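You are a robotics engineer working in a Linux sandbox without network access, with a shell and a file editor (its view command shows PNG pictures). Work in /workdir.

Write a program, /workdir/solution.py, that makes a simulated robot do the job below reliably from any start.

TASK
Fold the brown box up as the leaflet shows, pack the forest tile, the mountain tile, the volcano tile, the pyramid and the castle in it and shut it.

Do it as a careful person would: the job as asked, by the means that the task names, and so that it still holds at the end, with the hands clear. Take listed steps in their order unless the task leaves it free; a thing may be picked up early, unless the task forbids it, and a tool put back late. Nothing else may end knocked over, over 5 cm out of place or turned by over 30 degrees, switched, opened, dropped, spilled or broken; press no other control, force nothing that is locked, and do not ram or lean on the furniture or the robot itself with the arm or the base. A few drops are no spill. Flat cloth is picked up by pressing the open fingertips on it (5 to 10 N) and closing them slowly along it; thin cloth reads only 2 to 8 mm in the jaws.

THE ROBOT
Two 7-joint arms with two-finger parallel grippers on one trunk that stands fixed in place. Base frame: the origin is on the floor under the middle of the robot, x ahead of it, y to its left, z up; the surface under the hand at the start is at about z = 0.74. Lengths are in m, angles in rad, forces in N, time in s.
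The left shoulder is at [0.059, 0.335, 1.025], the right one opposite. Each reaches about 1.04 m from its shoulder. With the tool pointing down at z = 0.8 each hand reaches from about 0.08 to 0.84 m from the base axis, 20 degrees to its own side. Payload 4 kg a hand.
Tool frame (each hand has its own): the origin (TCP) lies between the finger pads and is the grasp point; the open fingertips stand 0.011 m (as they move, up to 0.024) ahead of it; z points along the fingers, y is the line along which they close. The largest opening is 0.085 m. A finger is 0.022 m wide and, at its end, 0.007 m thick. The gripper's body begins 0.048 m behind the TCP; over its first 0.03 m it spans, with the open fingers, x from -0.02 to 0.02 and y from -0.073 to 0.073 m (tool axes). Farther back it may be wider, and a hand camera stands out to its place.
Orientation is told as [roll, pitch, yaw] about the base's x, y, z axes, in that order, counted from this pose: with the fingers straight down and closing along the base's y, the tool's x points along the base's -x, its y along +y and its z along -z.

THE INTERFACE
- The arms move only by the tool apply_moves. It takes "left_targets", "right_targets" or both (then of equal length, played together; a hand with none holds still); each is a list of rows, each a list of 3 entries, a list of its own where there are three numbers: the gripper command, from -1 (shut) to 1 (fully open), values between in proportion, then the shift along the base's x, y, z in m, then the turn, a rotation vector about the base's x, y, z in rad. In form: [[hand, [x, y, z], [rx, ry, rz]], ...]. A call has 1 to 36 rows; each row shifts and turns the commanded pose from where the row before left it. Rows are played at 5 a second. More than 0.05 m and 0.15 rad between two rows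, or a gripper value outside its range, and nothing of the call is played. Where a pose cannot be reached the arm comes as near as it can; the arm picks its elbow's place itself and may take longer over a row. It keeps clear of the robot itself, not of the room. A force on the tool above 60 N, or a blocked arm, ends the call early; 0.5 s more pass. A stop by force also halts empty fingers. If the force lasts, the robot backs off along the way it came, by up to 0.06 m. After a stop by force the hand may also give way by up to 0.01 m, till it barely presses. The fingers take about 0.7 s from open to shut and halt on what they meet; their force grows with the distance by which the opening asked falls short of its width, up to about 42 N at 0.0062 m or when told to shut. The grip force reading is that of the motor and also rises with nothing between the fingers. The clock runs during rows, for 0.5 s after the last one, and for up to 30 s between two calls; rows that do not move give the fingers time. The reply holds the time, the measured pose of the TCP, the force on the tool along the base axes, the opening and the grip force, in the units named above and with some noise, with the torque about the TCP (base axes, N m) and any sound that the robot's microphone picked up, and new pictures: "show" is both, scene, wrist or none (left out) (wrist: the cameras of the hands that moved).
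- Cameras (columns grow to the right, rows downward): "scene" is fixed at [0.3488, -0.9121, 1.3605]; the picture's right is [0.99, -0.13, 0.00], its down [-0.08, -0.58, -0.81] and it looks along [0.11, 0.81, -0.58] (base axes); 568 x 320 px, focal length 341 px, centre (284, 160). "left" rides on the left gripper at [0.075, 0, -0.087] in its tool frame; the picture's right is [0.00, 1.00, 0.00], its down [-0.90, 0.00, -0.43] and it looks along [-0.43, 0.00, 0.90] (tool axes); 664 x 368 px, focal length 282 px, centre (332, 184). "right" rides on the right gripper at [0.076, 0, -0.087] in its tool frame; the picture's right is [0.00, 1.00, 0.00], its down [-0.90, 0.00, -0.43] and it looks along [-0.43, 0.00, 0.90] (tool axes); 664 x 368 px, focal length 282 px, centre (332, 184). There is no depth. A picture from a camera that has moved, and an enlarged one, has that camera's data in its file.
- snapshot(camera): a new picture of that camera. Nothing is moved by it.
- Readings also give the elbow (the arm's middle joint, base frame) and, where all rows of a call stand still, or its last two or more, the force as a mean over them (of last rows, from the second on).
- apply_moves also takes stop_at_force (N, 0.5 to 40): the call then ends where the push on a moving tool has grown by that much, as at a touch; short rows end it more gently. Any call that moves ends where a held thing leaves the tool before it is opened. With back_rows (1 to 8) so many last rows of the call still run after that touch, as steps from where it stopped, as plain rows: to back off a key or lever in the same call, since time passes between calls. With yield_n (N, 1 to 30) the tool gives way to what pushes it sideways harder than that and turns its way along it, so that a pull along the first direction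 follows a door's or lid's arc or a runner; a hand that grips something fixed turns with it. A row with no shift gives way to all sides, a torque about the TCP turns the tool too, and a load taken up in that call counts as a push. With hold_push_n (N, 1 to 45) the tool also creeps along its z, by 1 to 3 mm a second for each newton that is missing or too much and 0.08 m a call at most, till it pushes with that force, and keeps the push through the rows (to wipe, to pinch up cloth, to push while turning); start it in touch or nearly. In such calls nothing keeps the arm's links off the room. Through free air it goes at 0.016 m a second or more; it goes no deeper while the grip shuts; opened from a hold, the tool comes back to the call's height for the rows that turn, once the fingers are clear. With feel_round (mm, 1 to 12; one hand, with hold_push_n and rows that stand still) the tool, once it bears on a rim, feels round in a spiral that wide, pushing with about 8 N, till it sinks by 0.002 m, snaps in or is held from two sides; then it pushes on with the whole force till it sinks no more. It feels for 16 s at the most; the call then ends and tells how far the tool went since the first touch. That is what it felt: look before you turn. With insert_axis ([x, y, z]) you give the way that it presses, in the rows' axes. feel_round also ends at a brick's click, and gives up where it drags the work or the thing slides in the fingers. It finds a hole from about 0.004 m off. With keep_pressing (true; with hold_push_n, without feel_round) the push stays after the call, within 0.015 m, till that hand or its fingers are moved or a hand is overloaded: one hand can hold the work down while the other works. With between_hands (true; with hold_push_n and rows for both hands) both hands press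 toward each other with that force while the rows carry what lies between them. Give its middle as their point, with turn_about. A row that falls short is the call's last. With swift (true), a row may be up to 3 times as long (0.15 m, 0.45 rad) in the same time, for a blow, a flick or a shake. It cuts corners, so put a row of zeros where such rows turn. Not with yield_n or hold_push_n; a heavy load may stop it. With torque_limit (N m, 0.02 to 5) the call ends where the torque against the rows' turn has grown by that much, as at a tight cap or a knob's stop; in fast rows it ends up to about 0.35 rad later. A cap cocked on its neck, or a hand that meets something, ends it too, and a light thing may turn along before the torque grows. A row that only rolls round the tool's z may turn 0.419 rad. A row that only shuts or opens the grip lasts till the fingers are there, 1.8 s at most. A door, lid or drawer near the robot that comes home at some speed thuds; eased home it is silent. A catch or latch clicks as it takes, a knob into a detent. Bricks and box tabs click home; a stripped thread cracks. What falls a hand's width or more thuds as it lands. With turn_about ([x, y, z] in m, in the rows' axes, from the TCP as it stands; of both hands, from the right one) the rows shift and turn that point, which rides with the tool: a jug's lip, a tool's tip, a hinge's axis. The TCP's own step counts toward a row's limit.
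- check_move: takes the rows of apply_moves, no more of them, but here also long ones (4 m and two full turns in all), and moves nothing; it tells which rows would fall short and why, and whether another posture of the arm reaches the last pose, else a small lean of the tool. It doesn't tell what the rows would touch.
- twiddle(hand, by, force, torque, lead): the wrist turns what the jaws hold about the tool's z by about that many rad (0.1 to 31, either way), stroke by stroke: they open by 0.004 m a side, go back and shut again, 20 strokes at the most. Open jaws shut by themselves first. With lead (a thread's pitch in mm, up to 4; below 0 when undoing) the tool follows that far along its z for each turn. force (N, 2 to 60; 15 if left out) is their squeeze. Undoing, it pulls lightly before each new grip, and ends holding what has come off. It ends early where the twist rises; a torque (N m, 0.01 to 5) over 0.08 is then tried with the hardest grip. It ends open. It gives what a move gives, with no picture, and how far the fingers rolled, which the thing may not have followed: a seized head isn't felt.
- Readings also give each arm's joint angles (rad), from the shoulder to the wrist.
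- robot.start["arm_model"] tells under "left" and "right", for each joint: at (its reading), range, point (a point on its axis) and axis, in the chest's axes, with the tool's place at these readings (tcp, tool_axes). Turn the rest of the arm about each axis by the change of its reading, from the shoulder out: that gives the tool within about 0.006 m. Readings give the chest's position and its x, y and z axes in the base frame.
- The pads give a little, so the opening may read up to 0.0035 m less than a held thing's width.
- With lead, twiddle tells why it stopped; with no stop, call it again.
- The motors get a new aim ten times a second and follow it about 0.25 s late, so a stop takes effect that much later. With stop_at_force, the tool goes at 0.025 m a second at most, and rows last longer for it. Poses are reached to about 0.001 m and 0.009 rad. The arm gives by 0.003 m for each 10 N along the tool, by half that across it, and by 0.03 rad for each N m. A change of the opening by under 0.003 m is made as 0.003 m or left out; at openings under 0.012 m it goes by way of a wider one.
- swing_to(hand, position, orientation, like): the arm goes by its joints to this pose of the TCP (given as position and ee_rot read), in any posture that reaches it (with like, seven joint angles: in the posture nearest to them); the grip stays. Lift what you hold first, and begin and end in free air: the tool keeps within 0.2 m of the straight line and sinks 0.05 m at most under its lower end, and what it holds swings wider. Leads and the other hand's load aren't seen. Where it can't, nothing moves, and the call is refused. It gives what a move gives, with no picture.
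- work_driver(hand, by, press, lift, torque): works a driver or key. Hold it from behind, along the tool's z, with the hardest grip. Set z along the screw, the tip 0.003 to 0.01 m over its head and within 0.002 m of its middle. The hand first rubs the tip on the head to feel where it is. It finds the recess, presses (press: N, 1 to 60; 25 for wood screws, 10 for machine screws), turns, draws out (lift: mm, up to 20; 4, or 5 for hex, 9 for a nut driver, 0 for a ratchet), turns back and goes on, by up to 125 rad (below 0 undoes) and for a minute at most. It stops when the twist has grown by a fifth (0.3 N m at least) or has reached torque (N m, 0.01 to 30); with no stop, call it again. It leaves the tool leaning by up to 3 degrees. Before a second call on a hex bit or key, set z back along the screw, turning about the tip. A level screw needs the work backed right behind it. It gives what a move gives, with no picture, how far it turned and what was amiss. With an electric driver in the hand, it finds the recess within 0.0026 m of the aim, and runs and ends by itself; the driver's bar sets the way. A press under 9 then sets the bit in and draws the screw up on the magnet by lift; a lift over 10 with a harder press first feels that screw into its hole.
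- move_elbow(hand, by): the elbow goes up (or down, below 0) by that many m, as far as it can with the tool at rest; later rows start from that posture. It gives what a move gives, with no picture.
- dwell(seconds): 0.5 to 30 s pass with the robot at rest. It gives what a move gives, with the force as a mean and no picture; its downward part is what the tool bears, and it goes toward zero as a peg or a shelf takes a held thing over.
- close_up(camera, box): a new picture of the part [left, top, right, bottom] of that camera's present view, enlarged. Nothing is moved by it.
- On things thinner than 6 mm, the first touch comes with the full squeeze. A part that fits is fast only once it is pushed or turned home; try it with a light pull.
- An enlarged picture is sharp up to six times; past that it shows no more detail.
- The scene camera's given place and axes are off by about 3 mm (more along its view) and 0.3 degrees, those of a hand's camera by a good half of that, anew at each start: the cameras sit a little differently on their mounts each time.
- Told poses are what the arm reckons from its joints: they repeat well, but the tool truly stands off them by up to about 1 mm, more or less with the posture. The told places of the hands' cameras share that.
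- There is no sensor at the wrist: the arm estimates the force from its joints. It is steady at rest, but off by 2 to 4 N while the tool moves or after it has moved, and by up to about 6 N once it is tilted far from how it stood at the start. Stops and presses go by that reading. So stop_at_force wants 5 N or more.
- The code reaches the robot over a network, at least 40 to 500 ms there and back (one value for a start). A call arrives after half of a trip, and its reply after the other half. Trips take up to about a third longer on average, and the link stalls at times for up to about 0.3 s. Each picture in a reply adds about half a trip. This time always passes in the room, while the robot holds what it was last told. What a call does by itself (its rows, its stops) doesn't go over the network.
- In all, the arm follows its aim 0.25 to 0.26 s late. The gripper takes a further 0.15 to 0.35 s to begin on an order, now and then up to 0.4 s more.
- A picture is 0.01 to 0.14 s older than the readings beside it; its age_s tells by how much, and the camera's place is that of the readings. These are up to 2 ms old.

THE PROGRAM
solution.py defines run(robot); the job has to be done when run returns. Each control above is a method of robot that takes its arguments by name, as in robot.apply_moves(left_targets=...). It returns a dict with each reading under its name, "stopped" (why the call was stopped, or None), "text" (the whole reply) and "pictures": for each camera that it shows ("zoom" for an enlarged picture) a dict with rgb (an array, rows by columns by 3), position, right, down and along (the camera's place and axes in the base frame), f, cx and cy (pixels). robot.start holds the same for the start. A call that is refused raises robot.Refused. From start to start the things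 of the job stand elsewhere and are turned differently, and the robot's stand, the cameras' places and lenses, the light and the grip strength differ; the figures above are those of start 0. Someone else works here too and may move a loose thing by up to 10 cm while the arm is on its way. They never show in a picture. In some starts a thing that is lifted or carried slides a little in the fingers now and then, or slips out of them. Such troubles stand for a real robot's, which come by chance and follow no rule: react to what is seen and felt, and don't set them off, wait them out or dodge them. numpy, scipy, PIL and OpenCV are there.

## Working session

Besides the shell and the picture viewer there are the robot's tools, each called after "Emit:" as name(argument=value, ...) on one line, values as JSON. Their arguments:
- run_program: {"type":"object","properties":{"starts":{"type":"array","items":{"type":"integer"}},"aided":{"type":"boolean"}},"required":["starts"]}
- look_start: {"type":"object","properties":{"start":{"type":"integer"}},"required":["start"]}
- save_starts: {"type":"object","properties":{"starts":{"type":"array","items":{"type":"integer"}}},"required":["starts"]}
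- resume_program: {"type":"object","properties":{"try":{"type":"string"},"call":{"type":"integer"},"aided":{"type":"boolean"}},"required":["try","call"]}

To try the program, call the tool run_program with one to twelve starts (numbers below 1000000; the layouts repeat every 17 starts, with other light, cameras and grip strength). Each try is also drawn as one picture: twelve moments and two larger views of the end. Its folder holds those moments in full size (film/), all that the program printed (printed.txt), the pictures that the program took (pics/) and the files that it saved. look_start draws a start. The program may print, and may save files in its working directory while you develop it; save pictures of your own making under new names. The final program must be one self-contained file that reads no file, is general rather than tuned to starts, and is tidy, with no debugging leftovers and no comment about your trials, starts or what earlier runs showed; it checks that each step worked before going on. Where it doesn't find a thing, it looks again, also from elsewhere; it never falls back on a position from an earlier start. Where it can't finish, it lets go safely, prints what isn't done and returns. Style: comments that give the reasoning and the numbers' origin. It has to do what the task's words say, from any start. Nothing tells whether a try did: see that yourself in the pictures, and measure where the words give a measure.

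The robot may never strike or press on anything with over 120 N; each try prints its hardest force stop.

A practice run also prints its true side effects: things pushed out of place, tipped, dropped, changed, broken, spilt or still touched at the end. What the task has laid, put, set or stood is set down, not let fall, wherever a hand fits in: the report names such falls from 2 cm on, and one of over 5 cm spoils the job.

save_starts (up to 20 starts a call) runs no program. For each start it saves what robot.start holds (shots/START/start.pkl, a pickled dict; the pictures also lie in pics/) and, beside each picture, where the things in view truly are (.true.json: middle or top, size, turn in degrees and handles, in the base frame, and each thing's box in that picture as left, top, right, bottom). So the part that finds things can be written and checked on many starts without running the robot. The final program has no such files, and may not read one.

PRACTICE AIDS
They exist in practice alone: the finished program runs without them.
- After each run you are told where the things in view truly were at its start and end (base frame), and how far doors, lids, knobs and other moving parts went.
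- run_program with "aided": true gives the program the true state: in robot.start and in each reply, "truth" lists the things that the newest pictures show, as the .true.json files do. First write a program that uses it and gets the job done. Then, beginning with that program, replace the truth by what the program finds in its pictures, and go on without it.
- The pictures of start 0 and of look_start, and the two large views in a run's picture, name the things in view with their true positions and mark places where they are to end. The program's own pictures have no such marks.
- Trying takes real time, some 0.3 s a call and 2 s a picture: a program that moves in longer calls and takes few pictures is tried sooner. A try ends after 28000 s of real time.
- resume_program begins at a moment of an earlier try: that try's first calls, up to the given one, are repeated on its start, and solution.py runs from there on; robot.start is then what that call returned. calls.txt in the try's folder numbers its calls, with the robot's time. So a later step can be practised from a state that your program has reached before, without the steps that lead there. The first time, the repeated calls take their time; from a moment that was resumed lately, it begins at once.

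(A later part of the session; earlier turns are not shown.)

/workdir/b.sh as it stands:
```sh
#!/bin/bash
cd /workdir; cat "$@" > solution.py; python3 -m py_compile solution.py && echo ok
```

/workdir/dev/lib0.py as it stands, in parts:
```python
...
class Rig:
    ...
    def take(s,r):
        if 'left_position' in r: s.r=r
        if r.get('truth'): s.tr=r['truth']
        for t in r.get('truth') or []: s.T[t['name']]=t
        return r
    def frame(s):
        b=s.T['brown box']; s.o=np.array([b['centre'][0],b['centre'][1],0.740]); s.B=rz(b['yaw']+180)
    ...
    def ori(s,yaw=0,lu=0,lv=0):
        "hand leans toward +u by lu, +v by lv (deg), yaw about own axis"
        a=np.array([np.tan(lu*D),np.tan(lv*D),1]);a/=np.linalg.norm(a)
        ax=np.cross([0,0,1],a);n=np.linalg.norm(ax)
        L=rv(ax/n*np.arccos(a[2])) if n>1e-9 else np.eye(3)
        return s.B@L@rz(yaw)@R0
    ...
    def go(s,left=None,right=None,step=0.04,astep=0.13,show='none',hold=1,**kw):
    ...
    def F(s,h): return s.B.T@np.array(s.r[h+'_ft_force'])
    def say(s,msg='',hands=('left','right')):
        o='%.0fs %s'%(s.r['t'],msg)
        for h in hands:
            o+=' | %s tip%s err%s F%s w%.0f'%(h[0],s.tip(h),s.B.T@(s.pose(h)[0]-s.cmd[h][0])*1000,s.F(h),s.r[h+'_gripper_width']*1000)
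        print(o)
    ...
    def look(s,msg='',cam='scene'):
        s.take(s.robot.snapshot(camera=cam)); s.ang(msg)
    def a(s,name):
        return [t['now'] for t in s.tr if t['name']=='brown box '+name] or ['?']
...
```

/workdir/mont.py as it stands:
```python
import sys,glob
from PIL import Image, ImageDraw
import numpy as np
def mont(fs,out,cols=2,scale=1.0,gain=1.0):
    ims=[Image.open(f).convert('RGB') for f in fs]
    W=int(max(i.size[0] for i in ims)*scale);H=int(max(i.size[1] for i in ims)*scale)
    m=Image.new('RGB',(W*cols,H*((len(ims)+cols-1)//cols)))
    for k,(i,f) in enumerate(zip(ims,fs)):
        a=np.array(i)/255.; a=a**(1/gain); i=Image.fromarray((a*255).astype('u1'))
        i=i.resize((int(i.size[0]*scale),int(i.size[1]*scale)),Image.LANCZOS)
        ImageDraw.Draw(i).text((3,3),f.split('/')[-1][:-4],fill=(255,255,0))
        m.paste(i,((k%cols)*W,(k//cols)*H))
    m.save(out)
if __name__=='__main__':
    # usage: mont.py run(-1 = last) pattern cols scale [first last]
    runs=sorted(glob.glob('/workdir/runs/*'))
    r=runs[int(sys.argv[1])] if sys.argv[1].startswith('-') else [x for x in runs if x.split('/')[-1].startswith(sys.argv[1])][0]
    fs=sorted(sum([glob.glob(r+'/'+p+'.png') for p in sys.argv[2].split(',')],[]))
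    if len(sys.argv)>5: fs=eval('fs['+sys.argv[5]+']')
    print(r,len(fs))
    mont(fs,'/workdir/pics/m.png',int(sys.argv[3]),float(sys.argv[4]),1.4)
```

Emit:
run_program(starts=[0], aided=true)

```text
start 0: the program ran to its end; ended at 24 s after 21 calls; force stops 0; side effects: tile box is still touched; picture: runs/011_start0/film.png
truly, at the start (base frame, m): brown box middle [0.485, -0.185, 0.741], turned -180.0 degrees; forest tile middle [0.307, 0.087, 0.756], turned -167.0 degrees; brown box inside top [0.485, -0.186, 0.743], turned -180.0 degrees; mountain tile middle [0.39, 0.106, 0.756], turned -167.0 degrees; volcano tile middle [0.473, 0.124, 0.756], turned -167.0 degrees; pyramid middle [0.329, 0.174, 0.756], turned -167.0 degrees; castle middle [0.417, 0.193, 0.756], turned -167.0 degrees; brown box front wall middle [0.485, -0.078, 0.741], turned to -0.0 degrees (shut 90.0, open 0.0); brown box wall top middle [0.485, -0.051, 0.741], turned to -0.0 degrees (shut 90.0, open 0.0); flannel middle [0.576, 0.35, 0.756], its own corners [[0.692, 0.4, 0.741], [0.628, 0.317, 0.741], [0.498, 0.281, 0.741], [0.502, 0.431, 0.741]], 33% lying open; brown box right front ear middle [0.364, -0.078, 0.741], turned to -0.0 degrees (shut 90.0, open 0.0); brown box inner wall middle [0.485, -0.023, 0.741], turned to -0.0 degrees (shut 90.0, open 0.0); brown box right side middle [0.364, -0.185, 0.741], turned to 0.0 degrees (shut 90.0, open 0.0); tile board middle [0.382, 0.145, 0.743], turned -77.0 degrees; brown box left front ear middle [0.606, -0.077, 0.741], turned to -0.0 degrees (shut 90.0, open 0.0); brown box left side middle [0.606, -0.184, 0.741], turned to 0.0 degrees (shut 90.0, open 0.0)
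truly, at the end (base frame, m): brown box middle [0.488, -0.185, 0.741], turned -179.0 degrees; brown box inside top [0.488, -0.187, 0.743], turned -179.0 degrees; mountain tile middle [0.39, 0.106, 0.756], turned -167.0 degrees; volcano tile middle [0.473, 0.124, 0.756], turned -167.0 degrees; pyramid middle [0.329, 0.174, 0.756], turned -167.0 degrees; castle middle [0.417, 0.193, 0.756], turned -167.0 degrees; brown box right side middle [0.368, -0.186, 0.746], turned to 9.9 degrees (shut 90.0, open 0.0); brown box left side middle [0.61, -0.184, 0.741], turned to 0.1 degrees (shut 90.0, open 0.0); brown box left front ear middle [0.608, -0.076, 0.742], turned to 0.0 degrees (shut 90.0, open 0.0); brown box right front ear middle [0.367, -0.079, 0.746], turned to 0.0 degrees (shut 90.0, open 0.0); brown box right back ear middle [0.369, -0.292, 0.746], turned to 0.1 degrees (shut 90.0, open 0.0); brown box front wall middle [0.487, -0.079, 0.742], turned to 0.0 degrees (shut 90.0, open 0.0); brown box left back ear middle [0.611, -0.289, 0.742], turned to 0.1 degrees (shut 90.0, open 0.0); brown box wall top middle [0.487, -0.051, 0.742], turned to -0.0 degrees (shut 90.0, open 0.0); brown box back wall middle [0.49, -0.291, 0.741], turned to 0.1 degrees (shut 90.0, open 0.0); brown box inner wall middle [0.487, -0.023, 0.742], turned to -0.0 degrees (shut 90.0, open 0.0)
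truly, parts that move: brown box front wall turns from 90 (shut) to 0 (open) degrees: -0 at the start, -0 to -0 on the way, 0 at the end; brown box wall top turns from 90 (shut) to 0 (open) degrees: -0 at the start, -0 to -0 on the way, -0 at the end; brown box right front ear turns from 90 (shut) to 0 (open) degrees: -0 at the start, -0 to -0 on the way, 0 at the end; brown box inner wall turns from 90 (shut) to 0 (open) degrees: -0 at the start, -0 to -0 on the way, -0 at the end; brown box right side turns from 90 (shut) to 0 (open) degrees: 0 at the start, 0 to 30.9 on the way, 9.9 at the end; brown box left front ear turns from 90 (shut) to 0 (open) degrees: -0 at the start, -0 to -0 on the way, 0 at the end; brown box left side turns from 90 (shut) to 0 (open) degrees: 0 at the start, 0 to 0.1 on the way, 0.1 at the end; brown box right back ear turns from 90 (shut) to 0 (open) degrees: 0 at the start, 0 to 0.1 on the way, 0.1 at the end
9s press | l tip[67.6 12.7  2.6] err[ 4.3 -5.7 30.5] F[-2.1  0.7 37.4] w0 | r tip[-113.     0.1    3.5] err[-0.3  0.1  1.8] F[-2.   0.   1.7] w85
11s edge | l tip[69.  12.6  2.4] err[ 5.6 -5.7 30.3] F[ 1.   1.  36.5] w0 | r tip[-100.7    0.9    2.6] err[-7.8  0.9  0.9] F[-16.1  -1.4   4.4] w86
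[-99.5   0.5   6.3] [-14.6   0.1  -2.5] [3.9] 0.0857
[-99.    0.1   8.9] [-14.5  -0.2  -2.6] [7.1] 0.0857
[-98.4   0.1  12.2] [-12.8  -0.5  -3.5] [10.5] 0.0857
[-97.4  -0.2  15.4] [-13.1  -0.1  -3.7] [14.4] 0.0857
[-96.3  -0.2  18.2] [-12.4   0.6  -2.9] [17.9] 0.0857
[-94.5  -0.3  22.2] [-12.4   0.5  -1.3] [22.9] 0.0857
[-91.7  -0.3  28.1] [-10.5   0.8   0. ] [30.9] 0.0857
24s off | l tip[71.1 12.9  2.6] err[ 7.6 -5.4 30.5] F[ 3.7 -0.2 35.7] w0 | r tip[-127.4   -0.3   29.2] err[ 0.2 -0.3  0.5] F[-0.2 -0.3 -0.3] w85
   ANG  bw=0 fw=0 lbe=0 lfe=0 ls=0 rbe=0 rfe=0 rs=10 wt=-0 ([0.488, -0.185, 0.741], -179.0, 0)
```

```bash
cd /workdir; python3 mont.py -1 'pics/*zoom' 4 0.75
```

```text
/workdir/runs/011_start0 8
```

View /workdir/pics/m.png

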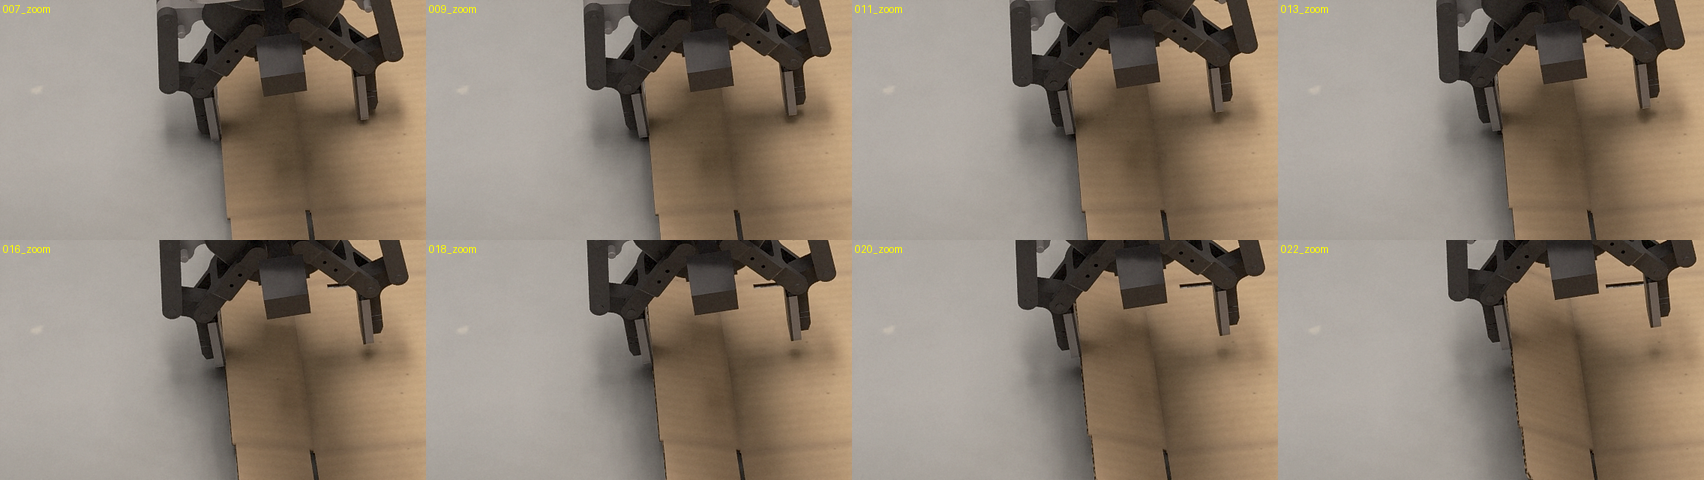

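```bash
cd /workdir
cat > dev/e1.py <<'E'
def run(robot):
    s=Rig(robot); s.frame()
    RL=s.ori(-40,10,10); RR=s.ori(90,-5,0); o=(0,-42.5*np.sign((s.B.T@RR[:,1])[0]))
    P=lambda u,z: s.P([u,0,z],RR,1,o)
    s.go(left=s.P([75,10,150],RL),right=P(-155,150))
    s.go(left=s.P([75,10,15],RL),right=P(-155,15))
    s.go(left=s.P([68,19,-28],RL),right=P(-155,-2),step=0.006,hold=2)
    s.go(right=P(-137,-2),step=0.003); s.say('edge')
    s.go(right=[P(-96.5-40.5*np.cos(a*D),49*np.sin(a*D)) for a in range(5,46,5)],step=0.004,show='scene'); s.say('45',['right']); print(s.a('right side'))
    for u in (-110,-95,-80,-70):
        s.go(right=P(u,35),step=0.004,show='scene'); s.say('push',['right']); a=s.a('right side')
        s.go(right=P(u-35,35),step=0.01,show='scene');print(a,'->',s.a('right side'),s.F('right'))
    s.take(robot.dwell(seconds=10)); s.look('10 s')
    s.go(right=P(u,35),step=0.004); s.take(robot.dwell(seconds=10)); s.say('held'); s.look()
    s.go(right=P(u-35,35),step=0.01,show='both');print(s.a('right side'))
E
./b.sh dev/lib0.py dev/e1.py
```

```text
ok
```

Emit:
run_program(starts=[0], aided=true)

```text
start 0: the program ran to its end; ended at 65 s after 19 calls; force stops 0; side effects: tile box is still touched; picture: runs/012_start0/film.png
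truly, at the start (base frame, m): brown box middle [0.485, -0.185, 0.741], turned -180.0 degrees; forest tile middle [0.307, 0.087, 0.756], turned -167.0 degrees; brown box inside top [0.485, -0.186, 0.743], turned -180.0 degrees; mountain tile middle [0.39, 0.106, 0.756], turned -167.0 degrees; volcano tile middle [0.473, 0.124, 0.756], turned -167.0 degrees; pyramid middle [0.329, 0.174, 0.756], turned -167.0 degrees; castle middle [0.417, 0.193, 0.756], turned -167.0 degrees; brown box front wall middle [0.485, -0.078, 0.741], turned to -0.0 degrees (shut 90.0, open 0.0); brown box wall top middle [0.485, -0.051, 0.741], turned to -0.0 degrees (shut 90.0, open 0.0); flannel middle [0.576, 0.35, 0.756], its own corners [[0.692, 0.4, 0.741], [0.628, 0.317, 0.741], [0.498, 0.281, 0.741], [0.502, 0.431, 0.741]], 33% lying open; brown box right front ear middle [0.364, -0.078, 0.741], turned to -0.0 degrees (shut 90.0, open 0.0); brown box inner wall middle [0.485, -0.023, 0.741], turned to -0.0 degrees (shut 90.0, open 0.0); brown box right side middle [0.364, -0.185, 0.741], turned to 0.0 degrees (shut 90.0, open 0.0); tile board middle [0.382, 0.145, 0.743], turned -77.0 degrees; brown box left front ear middle [0.606, -0.077, 0.741], turned to -0.0 degrees (shut 90.0, open 0.0); brown box left side middle [0.606, -0.184, 0.741], turned to 0.0 degrees (shut 90.0, open 0.0)
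truly, at the end (base frame, m): brown box middle [0.485, -0.184, 0.741], turned -180.0 degrees; forest tile middle [0.307, 0.087, 0.756], turned -167.0 degrees; brown box inside top [0.485, -0.186, 0.743], turned -180.0 degrees; mountain tile middle [0.39, 0.106, 0.756], turned -167.0 degrees; volcano tile middle [0.473, 0.124, 0.756], turned -167.0 degrees; pyramid middle [0.329, 0.174, 0.756], turned -167.0 degrees; castle middle [0.417, 0.193, 0.756], turned -167.0 degrees; brown box left side middle [0.607, -0.184, 0.741], turned to 0.1 degrees (shut 90.0, open 0.0); brown box right side middle [0.365, -0.185, 0.747], turned to 13.3 degrees (shut 90.0, open 0.0); brown box left front ear middle [0.606, -0.076, 0.742], turned to 0.0 degrees (shut 90.0, open 0.0); brown box front wall middle [0.485, -0.078, 0.742], turned to 0.0 degrees (shut 90.0, open 0.0); brown box right back ear middle [0.366, -0.291, 0.747], turned to 0.1 degrees (shut 90.0, open 0.0); brown box right front ear middle [0.364, -0.078, 0.747], turned to 0.0 degrees (shut 90.0, open 0.0); brown box left back ear middle [0.607, -0.289, 0.742], turned to 0.1 degrees (shut 90.0, open 0.0); brown box back wall middle [0.486, -0.291, 0.741], turned to 0.1 degrees (shut 90.0, open 0.0); brown box wall top middle [0.485, -0.05, 0.742], turned to -0.0 degrees (shut 90.0, open 0.0)
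truly, parts that move: brown box front wall turns from 90 (shut) to 0 (open) degrees: -0 at the start, -0 to -0 on the way, 0 at the end; brown box wall top turns from 90 (shut) to 0 (open) degrees: -0 at the start, -0 to -0 on the way, -0 at the end; brown box right front ear turns from 90 (shut) to 0 (open) degrees: -0 at the start, -0 to -0 on the way, 0 at the end; brown box inner wall turns from 90 (shut) to 0 (open) degrees: -0 at the start, -0 to -0 on the way, -0 at the end; brown box right side turns from 90 (shut) to 0 (open) degrees: 0 at the start, 0 to 13.4 on the way, 13.3 at the end; brown box left front ear turns from 90 (shut) to 0 (open) degrees: -0 at the start, -0 to -0 on the way, 0 at the end; brown box left side turns from 90 (shut) to 0 (open) degrees: 0 at the start, 0 to 0.1 on the way, 0.1 at the end; brown box right back ear turns from 90 (shut) to 0 (open) degrees: 0 at the start, 0 to 0.1 on the way, 0.1 at the end
14s edge | l tip[72.6 14.1  2.6] err[ 4.2 -4.1 30.5] F[ 5.1 -2.6 35.8] w0 | r tip[-102.     0.7    3. ] err[-7.1  0.7  1.3] F[-15.1  -0.9   4.1] w86
19s 45 | r tip[-82.7  -0.2  38.9] err[ 0.2 -0.2  0.6] F[-0.6 -0.5 -2.3] w85
[13.4]
20s push | r tip[-67.4  -0.1  38.9] err[ 0.3 -0.1  0.2] F[-0.1  0.8 -1.5] w85
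[13.4] -> [13.4] [-1.2  0.6 -1.7]
26s push | r tip[-53.4  -0.1  39.2] err[-0.7 -0.1  0.5] F[ 0.3 -0.3 -1.5] w85
[13.4] -> [13.4] [-0.2 -1.4 -1.1]
32s push | r tip[-39.3   0.1  39.2] err[-1.6  0.1  0.5] F[ 0.  -0.9 -0.6] w85
[13.3] -> [13.3] [ 0.2 -0.2 -1.8]
36s push | r tip[-38.1  -1.6  38.3] err[-10.4  -1.6  -0.4] F[-0.9 -0.7 -1.9] w85
[13.3] -> [13.3] [-0.5 -1.6 -0.1]
   ANG 10 s bw=0 fw=0 lbe=0 lfe=0 ls=0 rbe=0 rfe=0 rs=13 wt=-0 ([0.485, -0.184, 0.741], -180.0, 0)
63s held | l tip[72.8 14.5  2.6] err[ 4.4 -3.7 30.5] F[ 4.7 -1.8 36.2] w0 | r tip[-37.7  -0.9  38.5] err[-10.   -0.9  -0.2] F[-2.1 -1.3 -1.7] w85
   ANG  bw=0 fw=0 lbe=0 lfe=0 ls=0 rbe=0 rfe=0 rs=13 wt=-0 ([0.485, -0.184, 0.741], -180.0, 0)
[13.3]
```

```bash
cd /workdir; python3 mont.py -1 'pics/*scene' 3 1 -6:
```

```text
/workdir/runs/012_start0 6
```

View /workdir/pics/m.png

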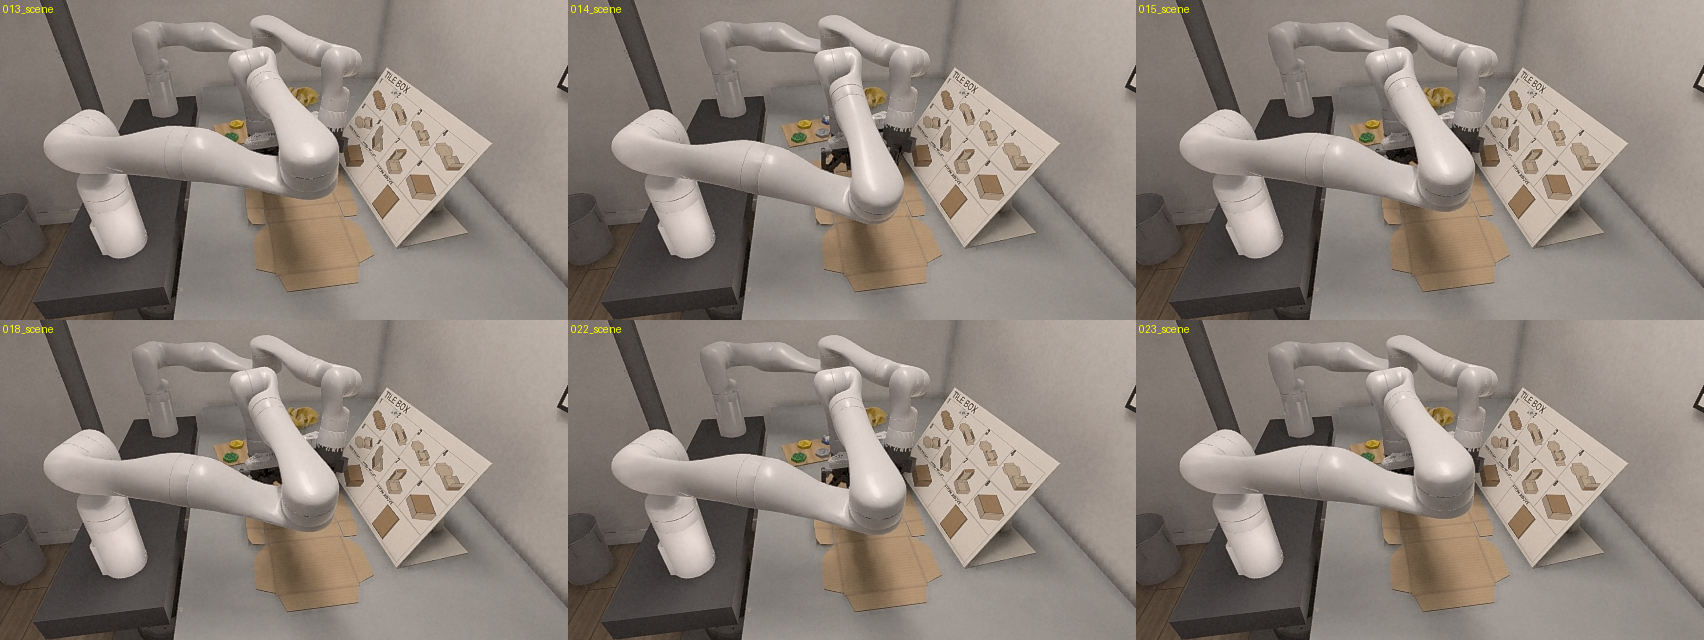

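```bash
cd /workdir
cat > dev/lib.py <<'E'
import numpy as np, json
from collections import namedtuple
from scipy.spatial.transform import Rotation as Rot
np.set_printoptions(precision=1,suppress=True,linewidth=200)
R0=np.diag([-1.,1,-1])
D=np.pi/180
HANDS=('left','right')
def rv(v): return Rot.from_rotvec(v).as_matrix()
def rz(a): return rv([0,0,a*D])
def rx(a): return rv([a*D,0,0])
def ry(a): return rv([0,a*D,0])
def tiplen(w): return np.interp(w,[0,20,40,60,85],[24,23.7,22,18.7,11])
def sn(a): return np.sin(a*D)
def cs(a): return np.cos(a*D)
# hand pose in base frame: tcp (m), yaw (deg, wound), lean vector (deg; way the wrist leans), opening (mm)
class Pose:
    def __init__(s,p,yaw,lean,w): s.p=np.array(p,float); s.yaw=yaw; s.lean=np.array(lean,float); s.w=w
    @property
    def R(s): return rv([-s.lean[1]*D,s.lean[0]*D,0])@rz(s.yaw)@R0
    def mix(s,o,t): return Pose(s.p+(o.p-s.p)*t,s.yaw+(o.yaw-s.yaw)*t,s.lean+(o.lean-s.lean)*t,o.w)
    def moved(s,d,w=None): return Pose(s.p+np.array(d)/1000,s.yaw,s.lean,s.w if w is None else w)
def split(R,near):
    a=-R[:,2]; n=np.hypot(a[0],a[1]); lean=a[:2]/max(n,1e-9)*np.arctan2(n,a[2])/D
    Y=rv([-lean[1]*D,lean[0]*D,0]).T@R@R0; yaw=np.arctan2(Y[1,0],Y[0,0])/D
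    return yaw+360*np.round((near-yaw)/360),lean
class Rig:
    def __init__(s,robot):
        s.robot=robot; s.r=robot.start; s.T={}; s.tr=[]
        s.take(s.r); s.cmd={}
        for h,sg in(('left',1),('right',-1)):
            q7=s.r[h+'_joint angles'][6]/D
            s.cmd[h]=s.pose(h,sg*(180-q7))
            if s.cmd[h].w>84: s.cmd[h].w=85
            if s.cmd[h].w<2: s.cmd[h].w=0
    def take(s,r):
        if 'left_position' in r: s.r=r
        if r.get('truth'): s.tr=r['truth']
        for t in r.get('truth') or []: s.T[t['name']]=t
        return r
    def frame(s):
        b=s.T['brown box']; s.o=np.array([b['centre'][0],b['centre'][1],0.740]); s.yaw=(b['yaw']+360)%360-180; s.B=rz(s.yaw)
    def pose(s,h,near=None):
        R=Rot.from_euler('xyz',s.r[h+'_ee_rot']).as_matrix()@R0
        yaw,lean=split(R,s.cmd[h].yaw if near is None else near)
        return Pose(s.r[h+'_position'],yaw,lean,s.r[h+'_gripper_width']*1000)
    def W(s,p): return s.o+s.B@np.array(p,float)/1000
    def P(s,p,yaw,lean=(0,0),w=0,off=(0,0,0)):
        "pose whose tip (+off, mm, given along the upright hand's box axes) is at box point p"
        q=Pose([0,0,0],yaw+s.yaw,s.B[:2,:2]@np.array(lean,float),w); R=q.R
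        o=(rz(yaw)@R0).T@np.array(off,float)+[0,0,tiplen(w)]
        q.p=s.W(p)-R@o/1000
        return q
    def steps(s,h,way,step,astep):
        a=s.cmd[h]; out=[]
        for b in way:
            dy=abs(b.yaw-a.yaw)*D; dl=np.linalg.norm(b.lean-a.lean)*D
            n=max(1,int(np.ceil(max(np.linalg.norm(b.p-a.p)*1000/step,np.hypot(dy,dl)*1.1/astep)-1e-9)))
            out+=[a.mix(b,(k+1)/n) for k in range(n)]; a=b
        return out
    def go(s,left=None,right=None,step=40,astep=0.145,show='none',hold=1,**kw):
        ways={h:([w] if isinstance(w,Pose) else w) for h,w in(('left',left),('right',right)) if w is not None}
        st={h:s.steps(h,w,step,astep) for h,w in ways.items()}
        n=max(len(r) for r in st.values())+hold
        for h in st: st[h]+=[st[h][-1]]*(n-len(st[h]))
        for i in range(0,n,36):
            rows={}
            for h in st:
                rows[h]=[]; a=s.cmd[h]
                for b in st[h][i:i+36]:
                    rows[h].append([float(np.clip(b.w/42.5-1,-1,1)),(b.p-a.p).tolist(),Rot.from_matrix(b.R@a.R.T).as_rotvec().tolist()]); a=b
                s.cmd[h]=a
            r=s.take(s.robot.apply_moves(**{h+'_targets':rows[h] for h in rows},show=show if i+36>=n else 'none',**kw))
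            if r['stopped']:
                print('  STOP',r['stopped'][:150])
                for h in st: w=s.cmd[h].w; s.cmd[h]=s.pose(h); s.cmd[h].w=w
                break
        ex=[l for l in r['text'].split('\n') if not l.startswith(('t:','left_','right_','chest','truth')) and l.strip() and l!=r['stopped']]
        if ex: print('  TXT',' / '.join(ex)[:200])
        return r
    def tip(s,h):
        q=s.pose(h); return s.B.T@(q.p+q.R[:,2]*tiplen(q.w)/1000-s.o)*1000
    def err(s,h): return s.B.T@(s.pose(h).p-s.cmd[h].p)*1000
    def F(s,h): return s.B.T@np.array(s.r[h+'_ft_force'])
    def say(s,msg='',hands=HANDS):
        o='%.0fs %s'%(s.r['t'],msg)
        for h in hands: o+=' | %s %s e%s F%s w%.0f'%(h[0],s.tip(h),s.err(h),s.F(h),s.r[h+'_gripper_width']*1000)
        print(o)
    def ang(s,msg=''):
        o=[('%s=%.0f'%(''.join(w[0] for w in t['name'].split()[2:]) if t['name']!='brown box lid' else 'lid',t['now'])) for t in s.tr if 'now' in t]
        b=[t for t in s.tr if t['name']=='brown box']
        print('   ANG',msg,' '.join(sorted(o)),(b[0]['centre'],b[0]['yaw'],b[0]['tilt']) if b else '')
    def a(s,name): return ([t['now'] for t in s.tr if t['name']=='brown box '+name] or ['?'])[0]
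    def look(s,msg='',cam='scene'):
        s.take(s.robot.snapshot(camera=cam)); s.ang(msg)
    def zoom(s,cam,p,half=40):
        if cam=='scene':
            if not hasattr(s,'sc'): s.sc=s.robot.start['pictures'].get('scene') or s.robot.snapshot(camera='scene')['pictures']['scene']
            c=s.sc; pos,rt,dn,al=[np.array(c[k]) for k in('position','right','down','along')]; f,cx,cy=c['f'],c['cx'],c['cy']
        else:
            q=s.pose(cam); R=q.R; pos=q.p+R@[0.0755,0,-0.087]; rt,dn,al=R@[0,1,0],R@[-.903,0,-.43],R@[-.43,0,.903]; f,cx,cy=282,332,184
        d=s.W(p)-pos; u=cx+f*(d@rt)/(d@al); v=cy+f*(d@dn)/(d@al)
        hw=half*16/9; u=np.clip(u,hw,2*cx-hw); v=np.clip(v,half,2*cy-half)
        s.take(s.robot.close_up(camera=cam,box=[int(u-hw),int(v-half),int(u+hw),int(v+half)]))
    def press(s,h,q,force=35):
        "press down at pose q (tips on the card), cancelling the side force"
        s.go(**{h:q.moved([0,0,10])}); f0=np.array(s.r[h+'_ft_force'])
        s.go(**{h:q.moved([0,0,-6])},step=6)
        for k in range(3):
            f=np.array(s.r[h+'_ft_force'])-f0
            d=np.array([f[0]*0.45,f[1]*0.45,np.clip(-(force-f[2])*0.75,-12,12)])
            s.go(**{h:s.cmd[h].moved(d)},step=5)
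        s.say('press',[h])
E
cat > dev/e1.py <<'E'
def run(robot):
    s=Rig(robot); s.frame()
    H=lambda z: s.P([0,50,z],90,(0,35),60,(0,11,0))
    P=lambda u,z,v=-30: s.P([u,v,z],-270,(-5,0),85,(-42.5,0,0))
    s.go(left=H(150),right=P(-155,250))
    s.go(left=H(30),right=P(-155,15))
    s.press('left',H(3))
    s.go(right=P(-155,-2),step=6)
    s.go(right=P(-136,-2),step=4); s.say('edge')
    arc=lambda a,r=39: P(-96.5-r*cs(a),r*sn(a))
    s.go(right=[arc(a) for a in range(5,61,5)],step=4,show='scene'); s.say('60',['right']); print(s.a('right side'))
    s.go(right=[arc(a) for a in range(65,91,5)],step=4,show='scene'); s.say('90',['right']); a=s.a('right side')
    s.go(right=arc(50,35),step=10,show='scene');print(a,'->',s.a('right side'),s.F('right'))
    for b in (110,120):
        s.go(right=[arc(a,35) for a in range(70,b+1,10)],step=6,show='scene'); s.say('push',['right']); a=s.a('right side')
        s.go(right=arc(65,35),step=10,show='scene');print(a,'->',s.a('right side'),s.F('right'))
    s.take(robot.dwell(seconds=5)); s.look('5 s')
    s.go(right=[arc(a,35) for a in range(70,b+1,10)],step=6); s.take(robot.dwell(seconds=8)); s.say('held'); s.look()
    s.go(right=arc(65,35),step=10,show='both');print(s.a('right side'))
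    print(s.r['left_joint angles'],s.r['right_joint angles'])
E
./b.sh dev/lib.py dev/e1.py
```

```text
ok
```

Emit:
run_program(starts=[0], aided=true)

```text
start 0: the program ran to its end; ended at 60 s after 23 calls; force stops 0; side effects: tile box is still touched; tile box right side is still touched; picture: runs/013_start0/film.png
truly, at the start (base frame, m): brown box middle [0.485, -0.185, 0.741], turned -180.0 degrees; forest tile middle [0.307, 0.087, 0.756], turned -167.0 degrees; brown box inside top [0.485, -0.186, 0.743], turned -180.0 degrees; mountain tile middle [0.39, 0.106, 0.756], turned -167.0 degrees; volcano tile middle [0.473, 0.124, 0.756], turned -167.0 degrees; pyramid middle [0.329, 0.174, 0.756], turned -167.0 degrees; castle middle [0.417, 0.193, 0.756], turned -167.0 degrees; brown box front wall middle [0.485, -0.078, 0.741], turned to -0.0 degrees (shut 90.0, open 0.0); brown box wall top middle [0.485, -0.051, 0.741], turned to -0.0 degrees (shut 90.0, open 0.0); flannel middle [0.576, 0.35, 0.756], its own corners [[0.692, 0.4, 0.741], [0.628, 0.317, 0.741], [0.498, 0.281, 0.741], [0.502, 0.431, 0.741]], 33% lying open; brown box right front ear middle [0.364, -0.078, 0.741], turned to -0.0 degrees (shut 90.0, open 0.0); brown box inner wall middle [0.485, -0.023, 0.741], turned to -0.0 degrees (shut 90.0, open 0.0); brown box right side middle [0.364, -0.185, 0.741], turned to 0.0 degrees (shut 90.0, open 0.0); tile board middle [0.382, 0.145, 0.743], turned -77.0 degrees; brown box left front ear middle [0.606, -0.077, 0.741], turned to -0.0 degrees (shut 90.0, open 0.0); brown box left side middle [0.606, -0.184, 0.741], turned to 0.0 degrees (shut 90.0, open 0.0)
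truly, at the end (base frame, m): brown box middle [0.489, -0.185, 0.741], turned -179.0 degrees; forest tile middle [0.307, 0.087, 0.756], turned -167.0 degrees; brown box inside top [0.489, -0.187, 0.743], turned -179.0 degrees; mountain tile middle [0.39, 0.106, 0.756], turned -167.0 degrees; volcano tile middle [0.473, 0.124, 0.756], turned -167.0 degrees; pyramid middle [0.329, 0.174, 0.756], turned -167.0 degrees; castle middle [0.417, 0.193, 0.756], turned -167.0 degrees; brown box right side middle [0.382, -0.186, 0.764], turned to 66.1 degrees (shut 90.0, open 0.0); brown box front wall middle [0.487, -0.079, 0.742], turned to 0.1 degrees (shut 90.0, open 0.0); brown box right back ear middle [0.383, -0.292, 0.764], turned to 0.0 degrees (shut 90.0, open 0.0); brown box wall top middle [0.487, -0.051, 0.742], turned to -0.0 degrees (shut 90.0, open 0.0); brown box inner wall middle [0.487, -0.023, 0.742], turned to -0.0 degrees (shut 90.0, open 0.0); brown box back wall middle [0.49, -0.291, 0.742], turned to 0.1 degrees (shut 90.0, open 0.0); brown box right front ear middle [0.381, -0.079, 0.764], turned to 0.0 degrees (shut 90.0, open 0.0); brown box left side middle [0.61, -0.184, 0.742], turned to 0.0 degrees (shut 90.0, open 0.0); brown box left front ear middle [0.608, -0.076, 0.742], turned to 0.0 degrees (shut 90.0, open 0.0)
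truly, parts that move: brown box front wall turns from 90 (shut) to 0 (open) degrees: -0 at the start, -0 to 0.1 on the way, 0.1 at the end; brown box wall top turns from 90 (shut) to 0 (open) degrees: -0 at the start, -0 to -0 on the way, -0 at the end; brown box right front ear turns from 90 (shut) to 0 (open) degrees: -0 at the start, -0 to -0 on the way, 0 at the end; brown box inner wall turns from 90 (shut) to 0 (open) degrees: -0 at the start, -0 to -0 on the way, -0 at the end; brown box right side turns from 90 (shut) to 0 (open) degrees: 0 at the start, 0 to 113.7 on the way, 66.1 at the end; brown box left front ear turns from 90 (shut) to 0 (open) degrees: -0 at the start, -0 to -0 on the way, 0 at the end; brown box left side turns from 90 (shut) to 0 (open) degrees: 0 at the start, 0 to 0 on the way, 0 at the end; brown box back wall turns from 90 (shut) to 0 (open) degrees: -0 at the start, -0 to 0.1 on the way, 0.1 at the end
  TXT left joints allow a turn about the tool's z of: [2.967, -4.887] / right joints allow a turn about the tool's z of: [1.047, -5.061]
  TXT left joints allow a turn about the tool's z of: [2.967, -5.061] / right joints allow a turn about the tool's z of: [2.443, -6.283]
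  TXT left joints allow a turn about the tool's z of: [2.967, -5.061]
  TXT left joints allow a turn about the tool's z of: [2.967, -5.061]
  TXT left joints allow a turn about the tool's z of: [2.967, -5.236]
  TXT left joints allow a turn about the tool's z of: [2.967, -5.236]
  TXT left joints allow a turn about the tool's z of: [2.967, -5.236]
19s press | l [ 0.4 39.4  8.4] e[ 2.4 -5.6 24.5] F[ 1.9  0.7 37.9] w62
  TXT right joints allow a turn about the tool's z of: [2.443, -6.283]
  TXT right joints allow a turn about the tool's z of: [2.443, -6.283]
22s edge | l [ 0.3 39.4  8.4] e[ 2.3 -5.6 24.5] F[ 1.5  0.4 38. ] w62 | r [-101.3  -29.6    2.8] e[-7.4  0.4  1.1] F[-10.7   0.9   7.3] w86
  TXT right joints allow a turn about the tool's z of: [2.269, -6.283]
26s 60 | r [-84.4 -30.4  36.8] e[-10.4  -0.4  -0.6] F[-14.3  -1.4   6.2] w86
44.7
  TXT right joints allow a turn about the tool's z of: [2.269, -6.109]
28s 90 | r [-56.  -30.3  41.8] e[-1.7 -0.3 -0.9] F[-1.6 -2.2  0.4] w85
  TXT right joints allow a turn about the tool's z of: [2.269, -6.283]
83.8 -> 56.0 [-0.8  0.2 -1.1]
  TXT right joints allow a turn about the tool's z of: [2.269, -6.109]
33s push | r [-44.8 -29.7  36.9] e[-2.6  0.3  0.3] F[-4.2 -1.7  2. ] w85
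  TXT right joints allow a turn about the tool's z of: [2.269, -6.283]
101.0 -> 66.9 [-0.9 -1.   0.5]
  TXT right joints allow a turn about the tool's z of: [2.269, -6.109]
38s push | r [-37.9 -29.5  33.8] e[-1.2  0.5 -0.2] F[-4.1 -1.9  3.7] w85
  TXT right joints allow a turn about the tool's z of: [2.269, -6.283]
113.7 -> 66.6 [-0.8 -0.8 -2.9]
   ANG 5 s bw=0 fw=0 iw=-0 lfe=0 ls=0 rbe=0 rfe=0 rs=67 wt=-0 ([0.488, -0.185, 0.741], -179.0, 0)
  TXT right joints allow a turn about the tool's z of: [2.269, -6.109]
58s held | l [ 1.8 39.4  8.1] e[ 3.6 -5.6 24.2] F[ 2.2  0.1 37.3] w62 | r [-38.4 -29.4  33.9] e[-1.7  0.6 -0.1] F[-3.9 -1.1  2.5] w85
   ANG  bw=0 fw=0 iw=-0 lfe=0 ls=0 rbe=0 rfe=0 rs=113 wt=-0 ([0.489, -0.185, 0.741], -179.0, 0)
  TXT right joints allow a turn about the tool's z of: [2.269, -6.283]
66.1
[0.286, 1.009, -0.503, 1.63, -0.508, 0.246, 1.548] [0.421, 0.555, 0.117, 2.182, -0.106, 0.325, -1.796]
```

```bash
cd /workdir; python3 mont.py -1 'pics/*scene,pics/*right' 3 0.9 -6:
```

```text
/workdir/runs/013_start0 6
```

View /workdir/pics/m.png

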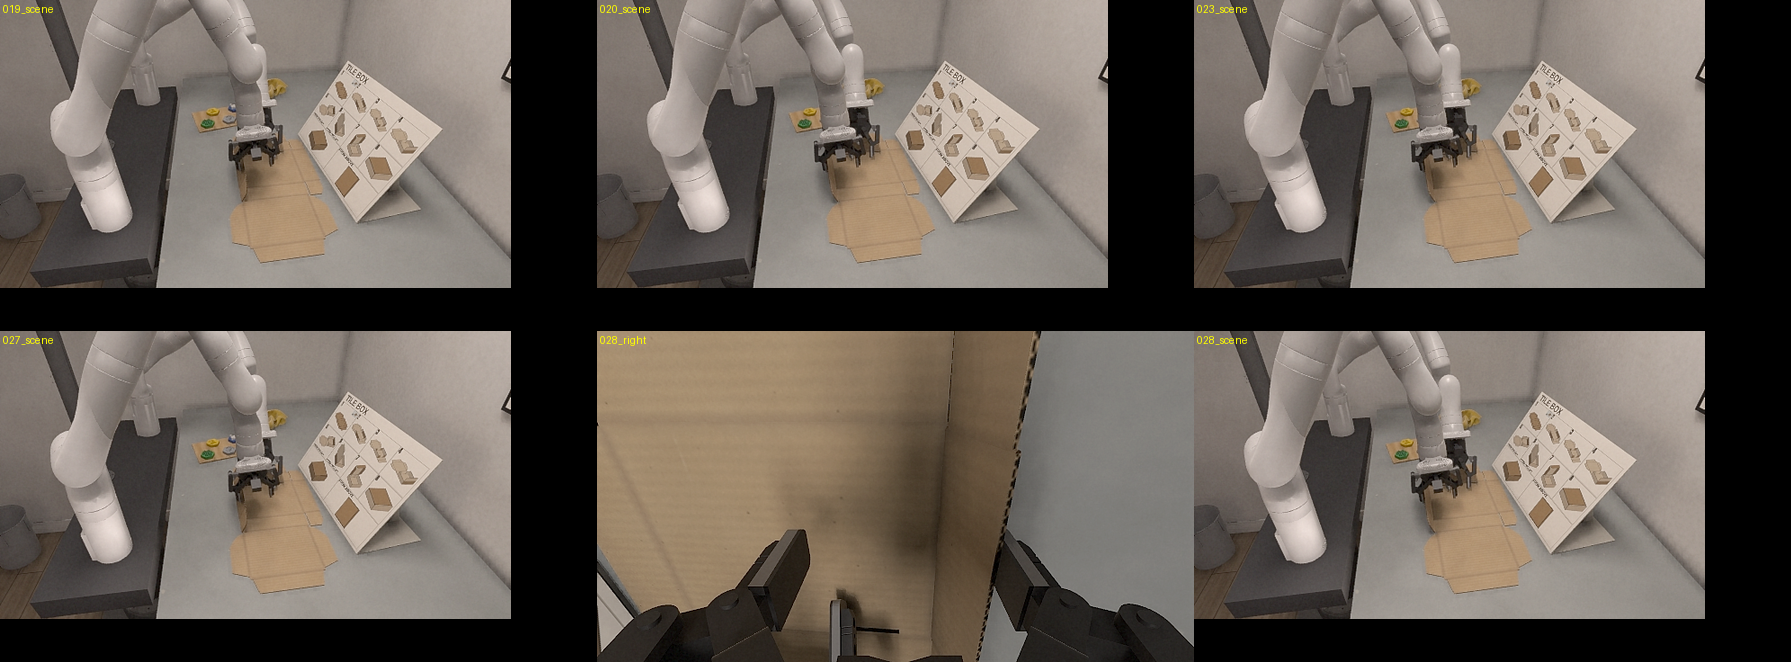

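```bash
cd /workdir; cat runs/013_start0/calls.txt | tr '\n' ';'; sed -i "s/if not l.startswith(('t:','left_','right_','chest','truth'))/if not l.startswith(('t:','left_','right_','chest','truth','left joints','right joints'))/" dev/lib.py
cat > dev/e2.py <<'E'
def run(robot):
    s=Rig(robot); s.T['brown box']={'centre':[0.488,-0.185],'yaw':-179}; s.frame()
    P=lambda u,z,v=-30: s.P([u,v,z],-270,(-5,0),85,(-42.5,0,0))
    arc=lambda a,r=39: P(-96.5-r*cs(a),r*sn(a))
    out=lambda: s.go(right=[arc(60,35),P(-150,15)],step=12,show='scene')
    s.go(right=[P(-130,25),P(-150,15)],step=12,show='scene');print('after 84:',s.a('right side'))
    for b,r in ((120,35),(140,37),(160,40)):
        s.go(right=[P(-115,20)]+[arc(a,r) for a in range(70,b+1,10)],step=10,show='scene'); s.say('push',['right']); a=s.a('right side')
        s.go(right=[arc(a,r) for a in range(b,70,-20)],step=15,hold=0)
        out();print(a,'->',s.a('right side'),s.F('right'))
    s.take(robot.dwell(seconds=5)); s.look('5 s')
E
./b.sh dev/lib.py dev/e2.py
```

```text
1 7.8 s apply_moves;2 8.7 s apply_moves;3 10.9 s apply_moves;4 12.0 s apply_moves;5 13.5 s apply_moves;6 15.5 s apply_moves;7 17.4 s apply_moves;8 18.6 s apply_moves;9 20.1 s apply_moves;10 22.0 s apply_moves;11 25.5 s apply_moves;12 27.7 s apply_moves;13 29.4 s apply_moves;14 32.6 s apply_moves;15 35.0 s apply_moves;16 38.2 s apply_moves;17 40.0 s apply_moves;18 45.8 s dwell;19 46.0 s snapshot;20 49.3 s apply_moves;21 58.0 s dwell;22 58.2 s snapshot;23 60.0 s apply_moves;ok
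```

Emit:
resume_program(try="013_start0", call=13, aided=true)

```text
start 0: the program ran to its end; ended at 60 s after 12 calls; force stops 0; side effects: tile box is still touched; picture: runs/014_start0/film.png
truly, at the start (base frame, m): brown box middle [0.485, -0.185, 0.741], turned -180.0 degrees; forest tile middle [0.307, 0.087, 0.756], turned -167.0 degrees; brown box inside top [0.485, -0.186, 0.743], turned -180.0 degrees; mountain tile middle [0.39, 0.106, 0.756], turned -167.0 degrees; volcano tile middle [0.473, 0.124, 0.756], turned -167.0 degrees; pyramid middle [0.329, 0.174, 0.756], turned -167.0 degrees; castle middle [0.417, 0.193, 0.756], turned -167.0 degrees; brown box front wall middle [0.485, -0.078, 0.741], turned to -0.0 degrees (shut 90.0, open 0.0); brown box wall top middle [0.485, -0.051, 0.741], turned to -0.0 degrees (shut 90.0, open 0.0); flannel middle [0.576, 0.35, 0.756], its own corners [[0.692, 0.4, 0.741], [0.628, 0.317, 0.741], [0.498, 0.281, 0.741], [0.502, 0.431, 0.741]], 33% lying open; brown box right front ear middle [0.364, -0.078, 0.741], turned to -0.0 degrees (shut 90.0, open 0.0); brown box inner wall middle [0.485, -0.023, 0.741], turned to -0.0 degrees (shut 90.0, open 0.0); brown box right side middle [0.364, -0.185, 0.741], turned to 0.0 degrees (shut 90.0, open 0.0); tile board middle [0.382, 0.145, 0.743], turned -77.0 degrees; brown box left front ear middle [0.606, -0.077, 0.741], turned to -0.0 degrees (shut 90.0, open 0.0); brown box left side middle [0.606, -0.184, 0.741], turned to 0.0 degrees (shut 90.0, open 0.0)
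truly, at the end (base frame, m): brown box middle [0.489, -0.185, 0.741], turned -179.0 degrees; forest tile middle [0.307, 0.087, 0.756], turned -167.0 degrees; brown box inside top [0.489, -0.187, 0.743], turned -179.0 degrees; mountain tile middle [0.39, 0.106, 0.756], turned -167.0 degrees; volcano tile middle [0.473, 0.124, 0.756], turned -167.0 degrees; pyramid middle [0.329, 0.174, 0.756], turned -167.0 degrees; castle middle [0.417, 0.193, 0.756], turned -167.0 degrees; brown box right side middle [0.387, -0.186, 0.766], turned to 78.9 degrees (shut 90.0, open 0.0); brown box front wall middle [0.487, -0.079, 0.742], turned to 0.1 degrees (shut 90.0, open 0.0); brown box right back ear middle [0.381, -0.291, 0.764], turned to -15.7 degrees (shut 90.0, open 0.0); brown box wall top middle [0.487, -0.051, 0.742], turned to -0.0 degrees (shut 90.0, open 0.0); brown box inner wall middle [0.487, -0.023, 0.742], turned to -0.0 degrees (shut 90.0, open 0.0); brown box right front ear middle [0.378, -0.08, 0.764], turned to -15.7 degrees (shut 90.0, open 0.0); brown box left side middle [0.61, -0.184, 0.742], turned to 0.1 degrees (shut 90.0, open 0.0); brown box back wall middle [0.49, -0.291, 0.742], turned to 0.1 degrees (shut 90.0, open 0.0); brown box left front ear middle [0.608, -0.076, 0.742], turned to 0.0 degrees (shut 90.0, open 0.0)
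truly, parts that move: brown box front wall turns from 90 (shut) to 0 (open) degrees: -0 at the start, -0 to 0.1 on the way, 0.1 at the end; brown box wall top turns from 90 (shut) to 0 (open) degrees: -0 at the start, -0 to -0 on the way, -0 at the end; brown box right front ear turns from 90 (shut) to 0 (open) degrees: -0 at the start, -25.3 to -0 on the way, -15.7 at the end; brown box inner wall turns from 90 (shut) to 0 (open) degrees: -0 at the start, -0 to -0 on the way, -0 at the end; brown box right side turns from 90 (shut) to 0 (open) degrees: 0 at the start, 0 to 146.7 on the way, 78.9 at the end; brown box left front ear turns from 90 (shut) to 0 (open) degrees: -0 at the start, -0 to -0 on the way, 0 at the end; brown box left side turns from 90 (shut) to 0 (open) degrees: 0 at the start, 0 to 0.1 on the way, 0.1 at the end; brown box back wall turns from 90 (shut) to 0 (open) degrees: -0 at the start, -0 to 0.1 on the way, 0.1 at the end
after 84: 42.9
34s push | r [-37.5 -29.7  34.2] e[-0.8  0.3  0.2] F[-3.   0.7  2. ] w85
119.3 -> 60.9 [-0.5 -1.9  0.5]
42s push | r [-27.7 -29.8  29.7] e[-1.8  0.2  2.3] F[-5.5 -2.2  5.8] w86
136.2 -> 70.9 [ 1.4 -1.  -1.3]
50s push | r [-21.  -30.1  24.9] e[-4.1 -0.1  7.6] F[-11.   -2.6  18.4] w86
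146.7 -> 78.9 [-1.5  0.  -0.4]
   ANG 5 s bw=0 fw=0 iw=-0 lfe=0 ls=0 rbe=-16 rfe=-16 rs=79 wt=-0 ([0.489, -0.185, 0.741], -179.0, 0)
```

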